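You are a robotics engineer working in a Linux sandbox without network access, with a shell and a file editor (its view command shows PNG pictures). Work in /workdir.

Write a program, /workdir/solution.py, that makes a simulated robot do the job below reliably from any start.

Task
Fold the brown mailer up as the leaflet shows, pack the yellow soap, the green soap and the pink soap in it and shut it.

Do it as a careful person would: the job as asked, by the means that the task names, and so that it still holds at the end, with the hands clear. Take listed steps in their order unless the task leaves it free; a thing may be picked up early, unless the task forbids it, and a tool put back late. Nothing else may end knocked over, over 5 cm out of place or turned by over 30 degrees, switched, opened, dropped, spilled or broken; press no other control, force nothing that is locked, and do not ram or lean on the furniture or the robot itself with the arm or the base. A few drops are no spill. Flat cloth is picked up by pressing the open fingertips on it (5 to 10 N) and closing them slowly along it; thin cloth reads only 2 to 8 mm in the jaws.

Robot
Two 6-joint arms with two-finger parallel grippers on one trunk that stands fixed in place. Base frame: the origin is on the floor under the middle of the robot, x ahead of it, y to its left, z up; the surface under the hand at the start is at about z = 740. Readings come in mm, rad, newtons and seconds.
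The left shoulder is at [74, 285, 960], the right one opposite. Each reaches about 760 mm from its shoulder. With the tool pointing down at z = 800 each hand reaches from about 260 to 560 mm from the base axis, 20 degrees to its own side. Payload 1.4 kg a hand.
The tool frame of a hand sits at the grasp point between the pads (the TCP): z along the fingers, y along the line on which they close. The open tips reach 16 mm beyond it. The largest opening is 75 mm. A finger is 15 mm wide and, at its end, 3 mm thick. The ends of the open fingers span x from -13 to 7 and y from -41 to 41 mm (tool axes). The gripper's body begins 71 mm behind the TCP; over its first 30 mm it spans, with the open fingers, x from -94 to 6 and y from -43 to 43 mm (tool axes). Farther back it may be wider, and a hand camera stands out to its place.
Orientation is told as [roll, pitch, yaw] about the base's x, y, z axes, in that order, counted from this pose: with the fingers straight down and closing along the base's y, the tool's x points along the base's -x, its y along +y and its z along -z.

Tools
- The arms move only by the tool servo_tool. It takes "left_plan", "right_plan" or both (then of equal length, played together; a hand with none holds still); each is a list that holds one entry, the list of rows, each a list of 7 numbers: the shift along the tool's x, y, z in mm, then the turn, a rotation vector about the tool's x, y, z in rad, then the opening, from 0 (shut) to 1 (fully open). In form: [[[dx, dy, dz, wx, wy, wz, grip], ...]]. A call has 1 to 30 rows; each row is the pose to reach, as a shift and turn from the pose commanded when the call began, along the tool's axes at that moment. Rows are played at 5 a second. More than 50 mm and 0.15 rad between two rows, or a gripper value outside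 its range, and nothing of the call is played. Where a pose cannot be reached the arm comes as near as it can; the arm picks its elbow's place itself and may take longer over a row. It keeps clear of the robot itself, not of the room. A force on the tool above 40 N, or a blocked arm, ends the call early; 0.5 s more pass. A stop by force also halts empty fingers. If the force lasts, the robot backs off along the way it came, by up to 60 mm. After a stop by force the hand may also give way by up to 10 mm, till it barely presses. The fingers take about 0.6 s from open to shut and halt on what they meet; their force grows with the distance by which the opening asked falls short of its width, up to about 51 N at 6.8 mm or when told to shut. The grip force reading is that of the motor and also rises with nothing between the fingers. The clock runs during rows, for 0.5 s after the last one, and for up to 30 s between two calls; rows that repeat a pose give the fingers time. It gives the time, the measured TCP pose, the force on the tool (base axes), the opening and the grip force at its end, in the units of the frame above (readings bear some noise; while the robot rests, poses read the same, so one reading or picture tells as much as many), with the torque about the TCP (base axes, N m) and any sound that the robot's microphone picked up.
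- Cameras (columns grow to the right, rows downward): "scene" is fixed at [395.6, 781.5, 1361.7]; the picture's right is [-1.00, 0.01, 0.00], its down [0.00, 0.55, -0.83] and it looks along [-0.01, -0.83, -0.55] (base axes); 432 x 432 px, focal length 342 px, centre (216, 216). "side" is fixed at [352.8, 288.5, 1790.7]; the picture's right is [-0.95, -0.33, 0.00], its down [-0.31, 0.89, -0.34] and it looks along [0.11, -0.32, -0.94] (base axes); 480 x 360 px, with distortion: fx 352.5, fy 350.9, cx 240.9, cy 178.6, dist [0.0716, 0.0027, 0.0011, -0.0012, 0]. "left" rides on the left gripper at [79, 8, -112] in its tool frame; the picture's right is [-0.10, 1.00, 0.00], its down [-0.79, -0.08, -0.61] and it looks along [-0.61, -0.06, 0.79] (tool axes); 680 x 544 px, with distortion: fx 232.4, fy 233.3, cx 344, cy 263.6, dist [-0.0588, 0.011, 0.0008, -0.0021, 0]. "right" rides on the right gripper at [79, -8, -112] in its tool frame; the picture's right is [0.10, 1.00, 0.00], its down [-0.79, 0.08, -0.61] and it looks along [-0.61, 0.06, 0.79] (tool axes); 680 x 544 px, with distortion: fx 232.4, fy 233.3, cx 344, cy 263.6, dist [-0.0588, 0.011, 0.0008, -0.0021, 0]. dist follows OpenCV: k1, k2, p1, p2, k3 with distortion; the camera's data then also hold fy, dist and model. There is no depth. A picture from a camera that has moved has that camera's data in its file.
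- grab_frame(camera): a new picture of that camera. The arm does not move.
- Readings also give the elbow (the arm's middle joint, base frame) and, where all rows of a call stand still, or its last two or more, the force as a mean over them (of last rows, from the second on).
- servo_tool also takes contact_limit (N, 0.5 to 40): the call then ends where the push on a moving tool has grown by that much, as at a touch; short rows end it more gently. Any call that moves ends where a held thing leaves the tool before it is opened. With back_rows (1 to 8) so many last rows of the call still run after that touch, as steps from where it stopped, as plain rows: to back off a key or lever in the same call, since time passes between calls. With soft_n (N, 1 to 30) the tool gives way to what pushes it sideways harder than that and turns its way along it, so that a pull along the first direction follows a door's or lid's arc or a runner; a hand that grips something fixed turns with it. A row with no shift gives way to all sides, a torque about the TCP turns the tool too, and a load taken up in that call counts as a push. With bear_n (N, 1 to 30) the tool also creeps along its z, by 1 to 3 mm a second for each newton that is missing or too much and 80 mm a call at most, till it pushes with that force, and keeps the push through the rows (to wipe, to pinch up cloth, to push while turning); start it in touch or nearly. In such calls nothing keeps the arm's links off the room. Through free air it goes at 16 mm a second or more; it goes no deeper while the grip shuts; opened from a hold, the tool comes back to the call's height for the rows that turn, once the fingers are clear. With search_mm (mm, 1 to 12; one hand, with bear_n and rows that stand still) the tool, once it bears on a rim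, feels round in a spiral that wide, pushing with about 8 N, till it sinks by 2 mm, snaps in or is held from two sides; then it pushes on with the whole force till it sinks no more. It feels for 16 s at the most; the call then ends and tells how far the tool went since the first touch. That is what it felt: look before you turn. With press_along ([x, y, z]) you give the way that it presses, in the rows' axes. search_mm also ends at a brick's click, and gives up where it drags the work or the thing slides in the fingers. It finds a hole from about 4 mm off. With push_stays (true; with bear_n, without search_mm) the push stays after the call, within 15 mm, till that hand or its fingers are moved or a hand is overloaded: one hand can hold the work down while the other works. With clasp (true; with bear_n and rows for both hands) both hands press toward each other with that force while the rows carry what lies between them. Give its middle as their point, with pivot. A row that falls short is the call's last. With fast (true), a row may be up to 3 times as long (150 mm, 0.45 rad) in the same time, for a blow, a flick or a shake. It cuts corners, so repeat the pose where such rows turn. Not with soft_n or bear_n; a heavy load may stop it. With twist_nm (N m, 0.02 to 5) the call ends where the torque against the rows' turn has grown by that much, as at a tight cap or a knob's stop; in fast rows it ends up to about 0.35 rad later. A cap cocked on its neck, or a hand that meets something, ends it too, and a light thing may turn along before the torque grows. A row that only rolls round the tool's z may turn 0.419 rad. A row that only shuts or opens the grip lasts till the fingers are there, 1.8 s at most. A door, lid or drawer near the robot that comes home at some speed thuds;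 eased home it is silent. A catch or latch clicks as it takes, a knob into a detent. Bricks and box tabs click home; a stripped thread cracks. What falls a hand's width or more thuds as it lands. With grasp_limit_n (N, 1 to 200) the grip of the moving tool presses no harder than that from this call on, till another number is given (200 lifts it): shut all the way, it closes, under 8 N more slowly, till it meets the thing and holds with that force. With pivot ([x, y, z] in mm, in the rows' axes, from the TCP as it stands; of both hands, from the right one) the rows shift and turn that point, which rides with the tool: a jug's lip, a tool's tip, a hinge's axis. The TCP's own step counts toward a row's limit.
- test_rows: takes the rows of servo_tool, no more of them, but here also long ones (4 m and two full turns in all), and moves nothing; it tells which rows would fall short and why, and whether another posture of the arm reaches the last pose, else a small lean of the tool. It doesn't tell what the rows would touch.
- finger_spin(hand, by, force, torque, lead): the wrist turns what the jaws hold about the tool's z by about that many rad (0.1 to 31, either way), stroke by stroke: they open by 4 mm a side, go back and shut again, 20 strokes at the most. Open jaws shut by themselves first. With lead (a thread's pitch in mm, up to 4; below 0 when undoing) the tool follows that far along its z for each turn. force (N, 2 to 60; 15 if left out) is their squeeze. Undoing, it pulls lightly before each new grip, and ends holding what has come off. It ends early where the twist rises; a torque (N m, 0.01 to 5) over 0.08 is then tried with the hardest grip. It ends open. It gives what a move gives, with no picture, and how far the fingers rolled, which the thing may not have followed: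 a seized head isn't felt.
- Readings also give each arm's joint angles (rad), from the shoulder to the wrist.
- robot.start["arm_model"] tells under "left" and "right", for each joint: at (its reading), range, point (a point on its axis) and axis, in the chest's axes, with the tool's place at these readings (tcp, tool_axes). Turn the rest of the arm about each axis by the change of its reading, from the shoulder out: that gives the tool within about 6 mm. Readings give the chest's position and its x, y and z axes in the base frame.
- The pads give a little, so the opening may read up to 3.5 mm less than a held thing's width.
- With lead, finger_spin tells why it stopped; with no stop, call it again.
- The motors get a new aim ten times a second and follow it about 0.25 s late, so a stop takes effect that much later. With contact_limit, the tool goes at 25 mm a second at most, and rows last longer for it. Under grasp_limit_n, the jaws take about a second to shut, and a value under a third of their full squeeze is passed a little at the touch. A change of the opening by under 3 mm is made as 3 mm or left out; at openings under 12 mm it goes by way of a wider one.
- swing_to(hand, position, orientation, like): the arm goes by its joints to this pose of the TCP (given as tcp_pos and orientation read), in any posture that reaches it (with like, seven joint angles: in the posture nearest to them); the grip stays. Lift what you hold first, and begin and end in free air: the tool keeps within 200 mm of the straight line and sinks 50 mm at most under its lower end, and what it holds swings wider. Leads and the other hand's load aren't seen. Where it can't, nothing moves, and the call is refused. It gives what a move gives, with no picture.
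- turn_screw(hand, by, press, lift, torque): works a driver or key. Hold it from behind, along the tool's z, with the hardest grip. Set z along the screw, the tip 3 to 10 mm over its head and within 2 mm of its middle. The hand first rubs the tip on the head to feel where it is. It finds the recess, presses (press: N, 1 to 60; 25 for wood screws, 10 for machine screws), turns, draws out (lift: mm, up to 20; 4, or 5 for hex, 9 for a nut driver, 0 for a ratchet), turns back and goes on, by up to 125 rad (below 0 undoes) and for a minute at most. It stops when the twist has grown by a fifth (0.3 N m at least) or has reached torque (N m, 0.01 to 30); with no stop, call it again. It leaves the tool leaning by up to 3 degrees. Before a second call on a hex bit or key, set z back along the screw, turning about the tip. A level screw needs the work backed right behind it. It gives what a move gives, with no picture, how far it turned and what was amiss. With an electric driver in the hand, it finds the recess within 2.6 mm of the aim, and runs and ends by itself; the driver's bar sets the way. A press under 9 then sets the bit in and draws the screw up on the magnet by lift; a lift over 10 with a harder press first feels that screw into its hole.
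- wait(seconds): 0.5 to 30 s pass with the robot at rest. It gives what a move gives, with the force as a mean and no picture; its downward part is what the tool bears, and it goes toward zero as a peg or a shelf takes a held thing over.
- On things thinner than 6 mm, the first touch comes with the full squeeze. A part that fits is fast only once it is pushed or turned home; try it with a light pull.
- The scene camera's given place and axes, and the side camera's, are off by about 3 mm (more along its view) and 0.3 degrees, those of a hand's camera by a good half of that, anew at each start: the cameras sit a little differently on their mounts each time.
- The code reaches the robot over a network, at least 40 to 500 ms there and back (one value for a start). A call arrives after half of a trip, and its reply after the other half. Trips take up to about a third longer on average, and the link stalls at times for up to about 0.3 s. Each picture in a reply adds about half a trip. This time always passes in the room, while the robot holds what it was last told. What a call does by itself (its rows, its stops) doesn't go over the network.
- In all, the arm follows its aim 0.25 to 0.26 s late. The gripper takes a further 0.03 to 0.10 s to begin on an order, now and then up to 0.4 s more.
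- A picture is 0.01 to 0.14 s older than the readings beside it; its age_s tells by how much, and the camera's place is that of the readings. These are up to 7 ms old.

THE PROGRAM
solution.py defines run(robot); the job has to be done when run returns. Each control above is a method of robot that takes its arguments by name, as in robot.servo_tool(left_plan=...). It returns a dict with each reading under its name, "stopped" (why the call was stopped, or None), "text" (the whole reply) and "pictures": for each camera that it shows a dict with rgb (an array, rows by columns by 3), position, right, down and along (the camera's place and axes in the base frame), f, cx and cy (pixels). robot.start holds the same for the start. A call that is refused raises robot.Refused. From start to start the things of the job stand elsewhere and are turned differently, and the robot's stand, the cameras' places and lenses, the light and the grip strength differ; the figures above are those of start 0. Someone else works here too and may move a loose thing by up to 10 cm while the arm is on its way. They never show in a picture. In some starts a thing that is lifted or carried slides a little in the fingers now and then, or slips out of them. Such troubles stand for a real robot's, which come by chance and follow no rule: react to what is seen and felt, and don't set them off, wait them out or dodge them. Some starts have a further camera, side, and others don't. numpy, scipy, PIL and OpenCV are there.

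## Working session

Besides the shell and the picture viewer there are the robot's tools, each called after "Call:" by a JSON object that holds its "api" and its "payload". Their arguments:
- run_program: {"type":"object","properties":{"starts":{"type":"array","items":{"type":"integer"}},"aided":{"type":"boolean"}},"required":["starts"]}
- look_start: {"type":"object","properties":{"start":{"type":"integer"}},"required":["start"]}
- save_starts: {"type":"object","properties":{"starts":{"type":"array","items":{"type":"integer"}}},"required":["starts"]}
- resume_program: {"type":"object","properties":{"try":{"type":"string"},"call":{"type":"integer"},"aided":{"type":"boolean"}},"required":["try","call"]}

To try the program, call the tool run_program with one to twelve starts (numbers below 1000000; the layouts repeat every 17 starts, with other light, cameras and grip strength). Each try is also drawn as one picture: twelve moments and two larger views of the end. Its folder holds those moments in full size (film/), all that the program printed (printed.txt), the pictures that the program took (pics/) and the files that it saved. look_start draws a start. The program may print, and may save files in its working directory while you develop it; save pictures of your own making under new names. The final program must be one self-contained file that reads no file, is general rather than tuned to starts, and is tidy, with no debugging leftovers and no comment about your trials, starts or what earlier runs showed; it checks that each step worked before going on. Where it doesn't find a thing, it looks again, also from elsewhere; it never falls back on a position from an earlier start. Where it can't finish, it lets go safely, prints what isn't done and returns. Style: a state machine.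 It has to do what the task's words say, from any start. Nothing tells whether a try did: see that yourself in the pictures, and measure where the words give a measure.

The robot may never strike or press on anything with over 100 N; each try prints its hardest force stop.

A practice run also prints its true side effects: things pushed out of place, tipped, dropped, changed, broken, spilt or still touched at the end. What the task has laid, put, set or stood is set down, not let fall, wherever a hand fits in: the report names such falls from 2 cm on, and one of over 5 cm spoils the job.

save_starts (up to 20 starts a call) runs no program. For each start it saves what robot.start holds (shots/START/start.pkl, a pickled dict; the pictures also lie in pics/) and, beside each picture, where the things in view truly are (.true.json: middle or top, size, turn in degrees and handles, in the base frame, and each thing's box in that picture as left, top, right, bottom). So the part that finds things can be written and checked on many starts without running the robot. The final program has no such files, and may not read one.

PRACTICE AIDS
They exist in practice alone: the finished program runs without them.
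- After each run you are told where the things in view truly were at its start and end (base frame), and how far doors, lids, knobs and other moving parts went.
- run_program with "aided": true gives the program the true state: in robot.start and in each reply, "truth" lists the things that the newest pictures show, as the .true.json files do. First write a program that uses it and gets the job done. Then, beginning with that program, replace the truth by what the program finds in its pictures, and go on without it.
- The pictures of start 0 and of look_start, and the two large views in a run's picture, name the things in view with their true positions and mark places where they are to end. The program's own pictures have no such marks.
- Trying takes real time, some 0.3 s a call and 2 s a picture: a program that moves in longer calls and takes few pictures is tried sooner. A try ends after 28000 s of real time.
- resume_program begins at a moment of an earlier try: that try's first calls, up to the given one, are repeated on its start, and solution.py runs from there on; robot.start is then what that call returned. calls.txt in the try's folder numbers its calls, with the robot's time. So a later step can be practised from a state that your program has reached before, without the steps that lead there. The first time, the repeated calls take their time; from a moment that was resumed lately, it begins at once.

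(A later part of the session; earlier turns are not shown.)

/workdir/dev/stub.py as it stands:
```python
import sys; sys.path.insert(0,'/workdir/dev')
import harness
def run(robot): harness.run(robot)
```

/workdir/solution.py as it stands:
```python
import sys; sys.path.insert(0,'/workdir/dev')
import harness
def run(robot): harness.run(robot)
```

```bash
cd /workdir; ls; ls src dev; wc -l src/*; cat build.sh; cat dev/harness.py; cat dev/opts.json
```

```text
build.sh
dev
pics
runs
shots
solution.py
src
start0
tmp
tools.py
dev:
__pycache__
clear.pkl
core.py
dbg.py
dry.py
dry2.py
ed.py
errs.pkl
exp.py
exp2.py
exp_home.py
harness.py
job.py
lab.py
last.sh
lid.sh
log.txt
model.py
ops.py
opts.json
outline.py
pics.py
plan.py
prog.py
see.py
show.py
st_a.pkl
st_b.pkl
st_c.pkl
st_d.pkl
st_e.pkl
st_f.pkl
st_g.pkl
st_h.pkl
st_i.pkl
st_j.pkl
st_k.pkl
st_l.pkl
st_m.pkl
st_n.pkl
st_o.pkl
st_p.pkl
st_q.pkl
st_r.pkl
st_s.pkl
st_t.pkl
st_u.pkl
st_v.pkl
stub.py
sum.sh
t1.py
t10.py
t11.py
t12.py
t13.py
t14.py
t15.py
t16.py
t17.py
t18.py
t19.py
t2.py
t20.py
t21.py
t22.py
t23.py
t3.py
t4.py
t5.py
t6.py
t7.py
t8.py
t9.py
track.py
u1.py
u10.py
u2.py
u3.py
u4.py
u5.py
u6.py
u7.py
u8.py
u9.py
vs.py

src:
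p1_geometry.py
p2_mailer.py
p3_sight.py
p4_motion.py
p5_poses.py
p6_job.py
  234 src/p1_geometry.py
  116 src/p2_mailer.py
  486 src/p3_sight.py
  211 src/p4_motion.py
  113 src/p5_poses.py
  621 src/p6_job.py
 1781 total
#!/bin/bash
# joins the parts; "final" writes the self-contained solution.py, anything else keeps the development stub
cd /workdir; cat src/p[0-9]*.py > dev/prog.py
if [ "$1" = final ]; then cp dev/prog.py solution.py; else cp dev/stub.py solution.py; fi
"""Development wrapper: logs, dumps and resumes."""
import sys,os,pickle,json,time,traceback; sys.path[:0]=['/workdir/dev']
import numpy as np, prog
from prog import *
from PIL import Image
np.set_printoptions(precision=1,suppress=True,linewidth=200)
TN={'front wall':'front','back wall':'back','lid':'lid','tuck flap':'tuck'}
for s_,k_ in (('left',-1),('right',1)):
    for a_,b_ in (('front ear','front_ear'),('back ear','back_ear'),('lid wing','wing'),('outer wall','outer'),('wall top','top'),('inner wall','inner')): TN[s_+' '+a_]=(b_,k_)
def short(k): return k if isinstance(k,str) else {'front_ear':'fe','back_ear':'be','wing':'w','outer':'o','top':'t','inner':'i'}[k[0]]+'LR'[k[1]>0]
def log(*a):
    with open('log.txt','a') as f: print(*a,file=f)
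def overlay(v,m):
    m.aim(v); im=np.clip(v.colour,0,255).astype(np.uint8); e=find_edges(v,m.frames,m.shown,3)
    for p,g in zip(e.pixel,(e.weight*(abs(e.offset)<=1.5)).max(1,initial=0)): im[int(round(p[1])),int(round(p[0]))]=(0,255,0) if g>.3 else (255,0,0)
    return im
class Spy:
    def __init__(s,robot): s.r=robot; s.start=robot.start; s.Refused=robot.Refused; s.n=0; s.truth={}; s.true={}
    def __getattr__(s,name):
        def f(**k):
            s.n+=1; r=getattr(s.r,name)(**k)
            if 'truth' in r:
                s.truth={t['name'].replace('brown mailer ',''):t for t in r['truth']}
                s.true={TN[n]:t['now'] for n,t in s.truth.items() if n in TN}
            for line in r['text'].split('\n'):
                if not line.startswith(('stops so','left_','right_','time_s','chest','taken','left joints allow','right joints allow')) or 'short' in line: log('     >',s.n,line[:190])
            return r
        return f
class Dev(Job):
    nv=0; opts={}
    def ts(s,all=False):
        R=s.robot; m=R.truth.get('brown mailer'); out=''
        if m: out=f"box({m['centre'][0]:.0f},{m['centre'][1]:.0f},{m['yaw']:.0f})"+(f" tilt{m['tilt']}" if m['tilt'] else '')
        for n in INDEX:
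            e=s.model.angle(n); t=R.true.get(n)
            if n=='floor': continue
            if t is None:
                if not R.true and abs(e)>3 and n not in s.model.locked: out+=f' {short(n)}~{e:.0f}'
            elif abs(e-t)>(7 if n in s.model.locked else 4): out+=f' {short(n)}={t:.0f}~{e:.0f}'
            elif n not in s.model.locked and abs(t)>3 and (all or abs(t-s.told.get(n,0))>3): out+=f' {short(n)}={t:.0f}'
            if t is not None: s.told[n]=t
        return out
    def snap(s,side):
        pic=s.picture(SIDE_NAME[side]); v=s.view_of(pic,side); v.pic=pic; s.shots.append(v); return v
    def look(s,sides,**k):
        s.shots=[]; before=s.model.copy(); goal=dict(s.arms.goal)
        try: return super().look(sides,**k)
        finally:
            m=s.model; txt=''
            for v in s.shots:
                Image.fromarray(overlay(v,m)).save(f'v{s.nv:03d}.jpg',quality=92); h=v.side
                pickle.dump(dict(pic=v.pic,side=h,reading=v.reading,mount=v.mount,hidden=np.packbits(v.hidden),before=before,after=m,k=k,true=s.robot.true,box=s.robot.truth.get('brown mailer')),open(f'd{s.nv:03d}.pkl','wb'))
                jump=np.linalg.norm(apply(inv(m.place)@m.truly(h,v.reading),TIP)-apply(inv(before.place)@before.truly(h,v.reading),TIP))
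                txt+=f" v{s.nv} {'LR'[h>0]}{apply(s.real(h),TIP).round().astype(int)} lag{np.linalg.norm(v.reading[:3,3]-goal[h][:3,3]):.0f} jump{jump:.0f}"; s.nv+=1
            log(f'  {sys._getframe(1).f_code.co_name[:14]}',txt,'ag'+'/'.join(f'{a*100:.0f}' for a in m.agreement.values()),s.ts(sys._getframe(1).f_code.co_name=='survey'))
    def move(s,sides,*w,**k):
        try: return super().move(sides,*w,**k)
        finally:
            if s.state in s.opts.get('trace',()):
                h=each(sides)[0]; v=s.snap(h); Image.fromarray(np.clip(v.colour,0,255).astype(np.uint8)).save(f'v{s.nv:03d}.jpg',quality=92); s.nv+=1; F=lambda h:(s.model.place[:3,:3].T@s.arms.reply[SIDE_NAME[h]+'_wrist_force']*(h,1,1)).round().astype(int)
                log(f'     L{sys._getframe(1).f_lineno} v{s.nv-1}',*[f"{'LR'[h>0]}{apply(s.real(h),TIP).round().astype(int)} F{F(h)} w{s.arms.width(h):.0f}" for h in each(sides)],s.truestr())
    def truestr(s):
        R=s.robot; m=R.truth.get('brown mailer'); out=f"box({m['centre'][0]:.0f},{m['centre'][1]:.0f},{m['yaw']:.0f})"+(f" tilt{m['tilt']}" if m['tilt'] else '') if m else ''
        for n,t in R.true.items():
            if abs(t-s.told.get(n,0))>2: out+=f' {short(n)}={t:.0f}'; s.told[n]=t
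        return out
    def carry_out(s,state,subject):
        d={k:v for k,v in s.__dict__.items() if k not in ('robot','shots')}; R=s.robot; s.arms.robot=None; s.tries[(state,*subject)]-=1
        pickle.dump(d,open(f's{R.n:03d}.pkl','wb')); s.arms.robot=R; s.tries[(state,*subject)]+=1; s.state=state.name
        log(f"== {state.name} {subject} call {R.n} t={s.arms.reply['time_s']:.0f}")
        if state.name in s.opts.get('stop',()) or sum(s.tries.values())>s.n0+s.opts.get('steps',999): raise SystemExit
        super().carry_out(state,subject)
    def recover(s):
        log('  !! TROUBLE',repr(sys.exc_info()[1]),[f.lineno for f in traceback.extract_tb(sys.exc_info()[2])][1:3])
        if s.opts.get('halt'): Image.fromarray(s.picture('scene')['rgb']).save(f'v{s.nv:03d}.jpg'); s.shots=[]; log('  ',s.truestr()); raise SystemExit
        super().recover()
def run(robot):
    opts=json.load(open('/workdir/dev/opts.json')); R=Spy(robot); job=Dev.__new__(Dev); job.told={}; job.shots=[]; job.state=''
    if 'resume' in opts:
        job.__dict__.update(pickle.load(open(opts['resume'],'rb'))); job.robot=job.arms.robot=R; R.n=int(opts['resume'][-7:-4]); job.nv=0; job.told={}
        R.start=dict(pictures=dict.fromkeys(job.cams))
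    else: job.__init__(R); job.cams=list(robot.start['pictures'])
    job.opts=opts; job.n0=sum(job.tries.values())
    try:
        if 'exp' in opts: __import__(opts['exp']).go(job)
        else: job.run(); log('END',job.decide())
    except SystemExit: log('stopped')
    except Exception: log(traceback.format_exc())
{"halt":1,"stop":["SIDE_WALL"],"steps":6,"trace":["BACK_WALL","PRY_FRONT"]}
```

```bash
cd /workdir; cat src/p1_geometry.py src/p2_mailer.py
```

```text
"""Folds a roll-end mailer from its flat blank, packs three soaps in it and shuts it.

The program is a state machine (class Job). It keeps a model of the mailer (its place on the mat and
the angle of each crease) and fits that model to the hand cameras' pictures. The next state is chosen
from what the model shows, so a step that did not take is done again.

Lengths are in mm, forces in newtons, and angles in degrees unless a name or a docstring says rad.
"""
import copy
from collections import Counter, namedtuple
from enum import Enum

import cv2
import numpy as np
from scipy.ndimage import gaussian_filter1d
from scipy.optimize import least_squares
from scipy.spatial import ConvexHull
from scipy.spatial.transform import Rotation

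# ---------------------------------------------------------------------------------------- geometry

EX, EY, EZ = np.eye(3)
TOOL_DOWN = np.diag([-1.0, 1.0, -1.0])
TABLE = 740.0
rad, deg, norm = np.radians, np.degrees, np.linalg.norm


def vec(*values):
    return np.array(values, float)


def unit(v):
    return np.asarray(v, float) / norm(v)


def sin(angle):
    return np.sin(rad(angle))


def cos(angle):
    return np.cos(rad(angle))


def rotv(w):
    """The rotation matrix of a rotation vector in rad."""
    return cv2.Rodrigues(np.asarray(w, float).reshape(3))[0]


def logr(R):
    """The rotation vector in rad of a rotation matrix."""
    return Rotation.from_matrix(R).as_rotvec()


def turn(axis, angle):
    return rotv(np.asarray(axis, float) * rad(angle))


def pose(R=None, p=(0, 0, 0)):
    T = np.eye(4)
    if R is not None:
        T[:3, :3] = R
    T[:3, 3] = p
    return T


def inv(T):
    return pose(T[:3, :3].T, -T[:3, :3].T @ T[:3, 3])


def apply(T, points):
    return np.asarray(points, float) @ T[:3, :3].T + T[:3, 3]


def about(point, axis, angle):
    """The turn about an axis through a point."""
    R = turn(axis, angle)
    return pose(R, point - R @ np.asarray(point, float))


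def shifted(T, x=0, y=0, z=0):
    return pose(None, (x, y, z)) @ T


def backed(T, distance):
    """A tool pose drawn back along its fingers."""
    return T @ pose(None, (0, 0, -distance))


def between(A, B, t):
    return pose(A[:3, :3] @ rotv(t * logr(A[:3, :3].T @ B[:3, :3])), A[:3, 3] + t * (B[:3, 3] - A[:3, 3]))


def apart(A, B):
    """The distance and the angle between two poses."""
    return norm(A[:3, 3] - B[:3, 3]), deg(norm(logr(A[:3, :3].T @ B[:3, :3])))


def yaw_of(T):
    return deg(np.arctan2(T[1, 0], T[0, 0]))


def carried(before, after):
    """The slide and the turn about z that take two points to where they are afterwards."""
    (ax, ay, _), (bx, by, _) = before[1] - before[0], after[1] - after[0]
    R = rotv(EZ * (np.arctan2(by, bx) - np.arctan2(ay, ax)))
    return pose(R, after.mean(0) - R @ before.mean(0))


def orthonormal(M):
    U, _, V = np.linalg.svd(M)
    return U @ V


def tool(point, z, x, at=(0, 0, 0)):
    """The tool pose with these axes that has its own point `at` on `point`."""
    z = unit(z)
    x = unit(x - (np.asarray(x, float) @ z) * z)
    R = np.c_[x, np.cross(z, x), z]
    return pose(R, point - R @ np.asarray(at, float))


# -------------------------------------------------------------------------------------------- arms

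RIGHT, LEFT = 1, -1
BOTH = (RIGHT, LEFT)
SIDE_NAME = {RIGHT: 'right', LEFT: 'left'}
JOINT_LOW = vec(-2.58, -1.53, 0.035, -1.535, 0.035, -2.059)
JOINT_HIGH = vec(3.02, 2.06, 3.05, 1.535, 3.106, 2.059)
JOINT_STIFFNESS = vec(330, 600, 400, 25, 13, 14) * 1000  # N mm per rad
JOINT_LAG = rad(vec(0.08, 0.2, 0.18, 0.62, 0.55, 0.6))  # how far friction makes each joint trail
WRIST = vec(-44, 0, -166.3)  # in the tool's frame
WIDEST = 75.0


def arm_angles(side, T):
    """The joint angles in rad for a tool pose, and the least margin in degrees to a joint's end."""
    x, z = T[:3, 0], T[:3, 2]
    wrist = apply(T, WRIST) - vec(60, -300 * side, 960)
    azimuth = np.arctan2(wrist[1], wrist[0])
    radial, across = vec(np.cos(azimuth), np.sin(azimuth), 0), vec(-np.sin(azimuth), np.cos(azimuth), 0)
    last = unit(vec(z @ radial, z[2]))
    out, high = np.hypot(wrist[0], wrist[1]) - 20 - 74 * last[0], wrist[2] - 74 * last[1]
    upper, lower, kink = 264.0, np.hypot(245, 60), np.arctan2(60, 245)
    far = np.clip(np.hypot(out, high), 60, upper + lower - 0.01)
    q2 = np.pi / 2 - np.arctan2(high, out) - np.arccos((upper ** 2 + far ** 2 - lower ** 2) / (2 * upper * far))
    q3 = np.pi + kink - np.arccos((upper ** 2 + lower ** 2 - far ** 2) / (2 * upper * lower))
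    q4 = (1.5 * np.pi - q2 - q3 - np.arctan2(last[1], last[0])) % (2 * np.pi) - np.pi
    normal = last[1] * radial - last[0] * EZ
    roll = np.arctan2(np.cross(normal, x) @ z, normal @ x)
    q = vec(side * azimuth, q2, q3, q4, np.pi / 2 - side * np.arcsin(np.clip(z @ across, -1, 1)), side * roll)
    return q, deg(min((q - JOINT_LOW).min(), (JOINT_HIGH - q).min(), q3 - kink - 0.05))


def arm_links(side, q):
    """The tool's pose at these joint angles, and the places of the elbow, the forearm's end and the wrist."""
    radial = vec(np.cos(q[0]), side * np.sin(q[0]), 0)

    def way(angle):
        return np.cos(angle) * radial + np.sin(angle) * EZ

    a1, a2, a3 = np.pi / 2 - np.cumsum(q[1:4])
    elbow = vec(60, -300 * side, 960) + 20 * radial + 264 * way(a1)
    knee = elbow + 245 * way(a2) + 60 * way(a2 + np.pi / 2)
    wrist = knee + 74 * way(a3)
    z = np.sin(q[4]) * way(a3) + side * np.cos(q[4]) * np.cross(EZ, radial)
    return tool(wrist, z, rotv(z * side * q[5]) @ -way(a3 + np.pi / 2), WRIST), elbow, knee, wrist


def arm_bent(side, T, change):
    """The tool's pose when the joints turn by `change` (rad) from where they are at T."""
    q = arm_angles(side, T)[0]
    return arm_links(side, q + change)[0] @ inv(arm_links(side, q)[0]) @ T


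def arm_rates(side, T, point):
    """For a radian at each joint, how far this point of the tool moves, and about what axis the tool turns."""
    q = arm_angles(side, T)[0]
    here, *nudged = (arm_links(side, q + step)[0] for step in 0.001 * np.eye(7, 6, -1))
    return (np.array([apply(N, point) - apply(here, point) for N in nudged]) * 1000,
            np.array([logr(N[:3, :3] @ here[:3, :3].T) for N in nudged]) * 1000)


def arm_give(side, T, force, point):
    """How far (rad) the soft joints must be overdriven for this point of the tool to push with this force."""
    return arm_rates(side, T, point)[0] @ force / JOINT_STIFFNESS


def within_reach(side, T):
    """The pose with the same grasp point, leaned as far as the joints' ends make it."""
    for _ in range(8):
        q = arm_angles(side, T)[0]
        allowed = np.clip(q, JOINT_LOW + 0.03, JOINT_HIGH - 0.03)
        if norm(q - allowed) < 0.002:
            break
        T = pose(arm_links(side, allowed)[0][:3, :3], T[:3, 3])
    return T


def on_the_way(side, A, B, t):
    """A pose between A and B: the grasp point goes straight, and a wide turn goes the way that the joints allow."""
    T = between(A, B, t)
    if t < 1 and apart(A, B)[1] > 40:
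        qa, qb = arm_angles(side, A)[0], arm_angles(side, B)[0]
        T[:3, :3] = arm_links(side, qa + t * (qb - qa))[0][:3, :3]
    return T


def ease(side, T):
    """The least of the arm's joint margin (degrees) and its gap (mm) to the plate that carries the arms."""
    q, margin = arm_angles(side, T)
    _, _, knee, wrist = arm_links(side, q)
    motor = wrist + 66 * unit(np.cross(np.cross(EZ, wrist - vec(60, -300 * side, 0)), knee - wrist))
    balls = np.array([knee, wrist, motor, *apply(T, [(88, -8 * side, -118), (-72, 45, -66), (-72, -45, -66)])])
    gaps = norm(np.maximum(np.abs(balls - (0, 0, 866)) - (146, 420, 26), 0), axis=1) - (53, 37, 37, 21, 22, 22)
    return min(margin, gaps.min())


def hand_parts(width):
    """Convex pieces of a gripper as corner points in its tool frame; the last one is the camera's boom."""
    def box(xs, ys, zs):
        return np.array([(x, y, z) for x in xs for y in ys for z in zs], float)

    parts = []
    for s in (-1, 1):
        w = s * width / 2
        neck = box((-25.5, 6.8), (w, w + 7.2 * s), [-12])
        parts += [np.vstack([box((-3.5, 6.5), (w, w + 2.2 * s), [16.5]), box((-13, 6.6), (w, w + 4 * s), [6]), neck]),
                  np.vstack([neck, box((-55, 7), (w, w + 22 * s), [-47]), box((-62, 7), (w, w + 24 * s), [-60])]),
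                  np.vstack([box((-55, -50), (w, w + 20 * s), [-46]), box((-94, -50), (w, w + 22 * s), (-58, -72))]),
                  box((-94, 7), (w - 30 * s, w + 25 * s), (-59, -73))]
    barrel = np.array([(31 * cos(a) - 44, 31 * sin(a), z) for a in range(0, 360, 30) for z in (-92, -215)])
    return parts + [box((-94, 7), (-44, 44), (-72, -92)), barrel, box((-20, 90), (-14, 14), (-124, -100))]


# ------------------------------------------------------------------------------- the mailer's model
# The mailer's frame has its origin in the middle of the floor panel, x to the right and y toward the lid.

HALF = 1.5  # half the card's thickness
WALL_Y = 51.5  # where the front and back walls are hinged
EAR_X = 95.0
LID_LENGTH = 99.3
WALL_HEIGHT = 63.3


def blank_panels():
    """Each panel of the flat blank: its parent, a point on its crease, the crease's axis and its outline."""
    def whole(half):
        return half + [(-x, y) for x, y in reversed(half)]

    tuck = [(83, 214.1), (83, 251), (81.3, 259.4), (76.6, 266.6), (69.4, 271.3), (61, 273)]
    front = [(95, -51.5), (95, -115.5), (12, -115.5), (10, -109), (5, -104.8)]
    ear = [(95, 55.5), (139, 55.5), (143.2, 60), (143.2, 97), (117.5, 111.5), (95, 112.8)]
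    wing = [(86.5, 117.7), (95, 118.7), (103, 121.3), (112, 126.5), (122, 135), (132, 147), (141, 160),
            (141, 189.5), (86.5, 209)]
    panels = {'floor': (None, (0, 0), (0, 0), whole([(98.3, -51.5), (98.3, 51.5)])),
              'front': ('floor', (0, -51.5), (-1, 0), whole(front)),
              'back': ('floor', (0, 51.5), (1, 0), whole([(95, 51.5), (95, 114.8)])),
              'lid': ('back', (0, 114.8), (1, 0), whole([(86.5, 114.8), (86.5, 214.1)])),
              'tuck': ('lid', (0, 214.1), (1, 0), whole(tuck))}
    for side in (LEFT, RIGHT):
        strips = {'outer': [(98.3, 53.4), (161.3, 53.4)], 'top': [(161.3, 49.4), (168.1, 49.2)],
                  'inner': [(168.1, 49.2), (230.5, 46.6)]}
        flaps = [('front_ear', 'front', [(x, -y) for x, y in ear]), ('back_ear', 'back', ear), ('wing', 'lid', wing)]
        flaps += [(name, parent, strips[name] + [(x, -y) for x, y in reversed(strips[name])])
                  for name, parent in (('outer', 'floor'), ('top', ('outer', side)), ('inner', ('top', side)))]
        for name, parent, outline in flaps:
            panels[name, side] = (parent, (side * outline[0][0], 0), (0, -side), [(side * x, y) for x, y in outline])
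    return panels


PANELS = blank_panels()
INDEX = {name: i for i, name in enumerate(PANELS)}
PARENT = [INDEX.get(panel[0], -1) for panel in PANELS.values()]
PIVOT = np.array([(*panel[1], 0) for panel in PANELS.values()], float)
AXIS = np.array([(*panel[2], 0) for panel in PANELS.values()], float)
OUTLINE = [np.array([(x, y, 0) for x, y in panel[3]], float) for panel in PANELS.values()]
COUNT = len(PANELS)


def carried_by():
    """A table that tells whether crease j moves panel i."""
    table = np.eye(COUNT, dtype=bool)
    for i in range(1, COUNT):
        table[i] |= table[PARENT[i]]
    return table


def panel_atlas():
    """The panel's number at each half millimetre of the flat blank, and 255 beside it."""
    atlas = np.full((840, 1000), 255, np.uint8)
    for i, outline in enumerate(OUTLINE):
        cv2.fillPoly(atlas, [np.round((outline[:, :2] + (250, 130)) * 32).astype(np.int32)], i, shift=4)
    return atlas


MOVES, ATLAS = carried_by(), panel_atlas()


def panel_at(points):
    column = np.clip(np.round((points[..., 0] + 250) * 2), 0, 999).astype(int)
    row = np.clip(np.round((points[..., 1] + 130) * 2), 0, 839).astype(int)
    return ATLAS[row, column]


def rim_samples(step=4.0):
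    """Points along the panels' rims: place, outward normal, panel, and the panel beyond (the same at a cut edge)."""
    rows = []
    for i, outline in enumerate(OUTLINE):
        for a, b in zip(outline, np.roll(outline, -1, 0)):
            n = max(1, round(norm(b - a) / step))
            out = np.cross(unit(b - a), EZ)
            if panel_at((a + b) / 2 - out) != i:
                out = -out
            for t in (np.arange(n) + 0.5) / n:
                point = a + t * (b - a)
                j = int(panel_at(point + 1.2 * out))
                if j != PARENT[i]:
                    rows.append((*point, *out, i, j if j != 255 and PARENT[j] == i else i))
    for side in BOTH:  # the slots in the floor that take the tabs
        for y in (-7, -2.4, 2.4, 7):
            rows += [(side * 89.2, y, 0, side, 0, 0, 0, 0), (side * 94.2, y, 0, -side, 0, 0, 0, 0)]
    rows = np.array(rows)
    return rows[:, :3], rows[:, 3:6], rows[:, 6].astype(int), rows[:, 7].astype(int)


RIM_POINT, RIM_OUT, RIM_PANEL, RIM_NEXT = rim_samples()


def panel_frames(place, angles):
    """For each panel, the pose that takes it from the flat blank to where it is."""
    frames = [place]
    for i in range(1, COUNT):
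        frames.append(frames[PARENT[i]] @ about(PIVOT[i], AXIS[i], angles[i]))
    return np.array(frames)


def cast(frames, eye, points):
    """Where each ray from the eye through a point meets each panel (1 at the point, inf for a miss)."""
    R = frames[:, :3, :3]
    origin = np.einsum('kji,kj->ki', R, eye - frames[:, :3, 3])
    ray = (points - eye) @ R
    t = -origin[:, None, 2] / np.where(np.abs(ray[..., 2]) < 1e-9, 1e-9, ray[..., 2])
    hit = panel_at(origin[:, None] + t[..., None] * ray) == np.arange(COUNT)[:, None]
    return np.where(hit & (t > 0), t, np.inf)


def on_table(x, y, yaw=-90.0, z=TABLE + HALF):
    return pose(turn(EZ, yaw), (x, y, z))
```

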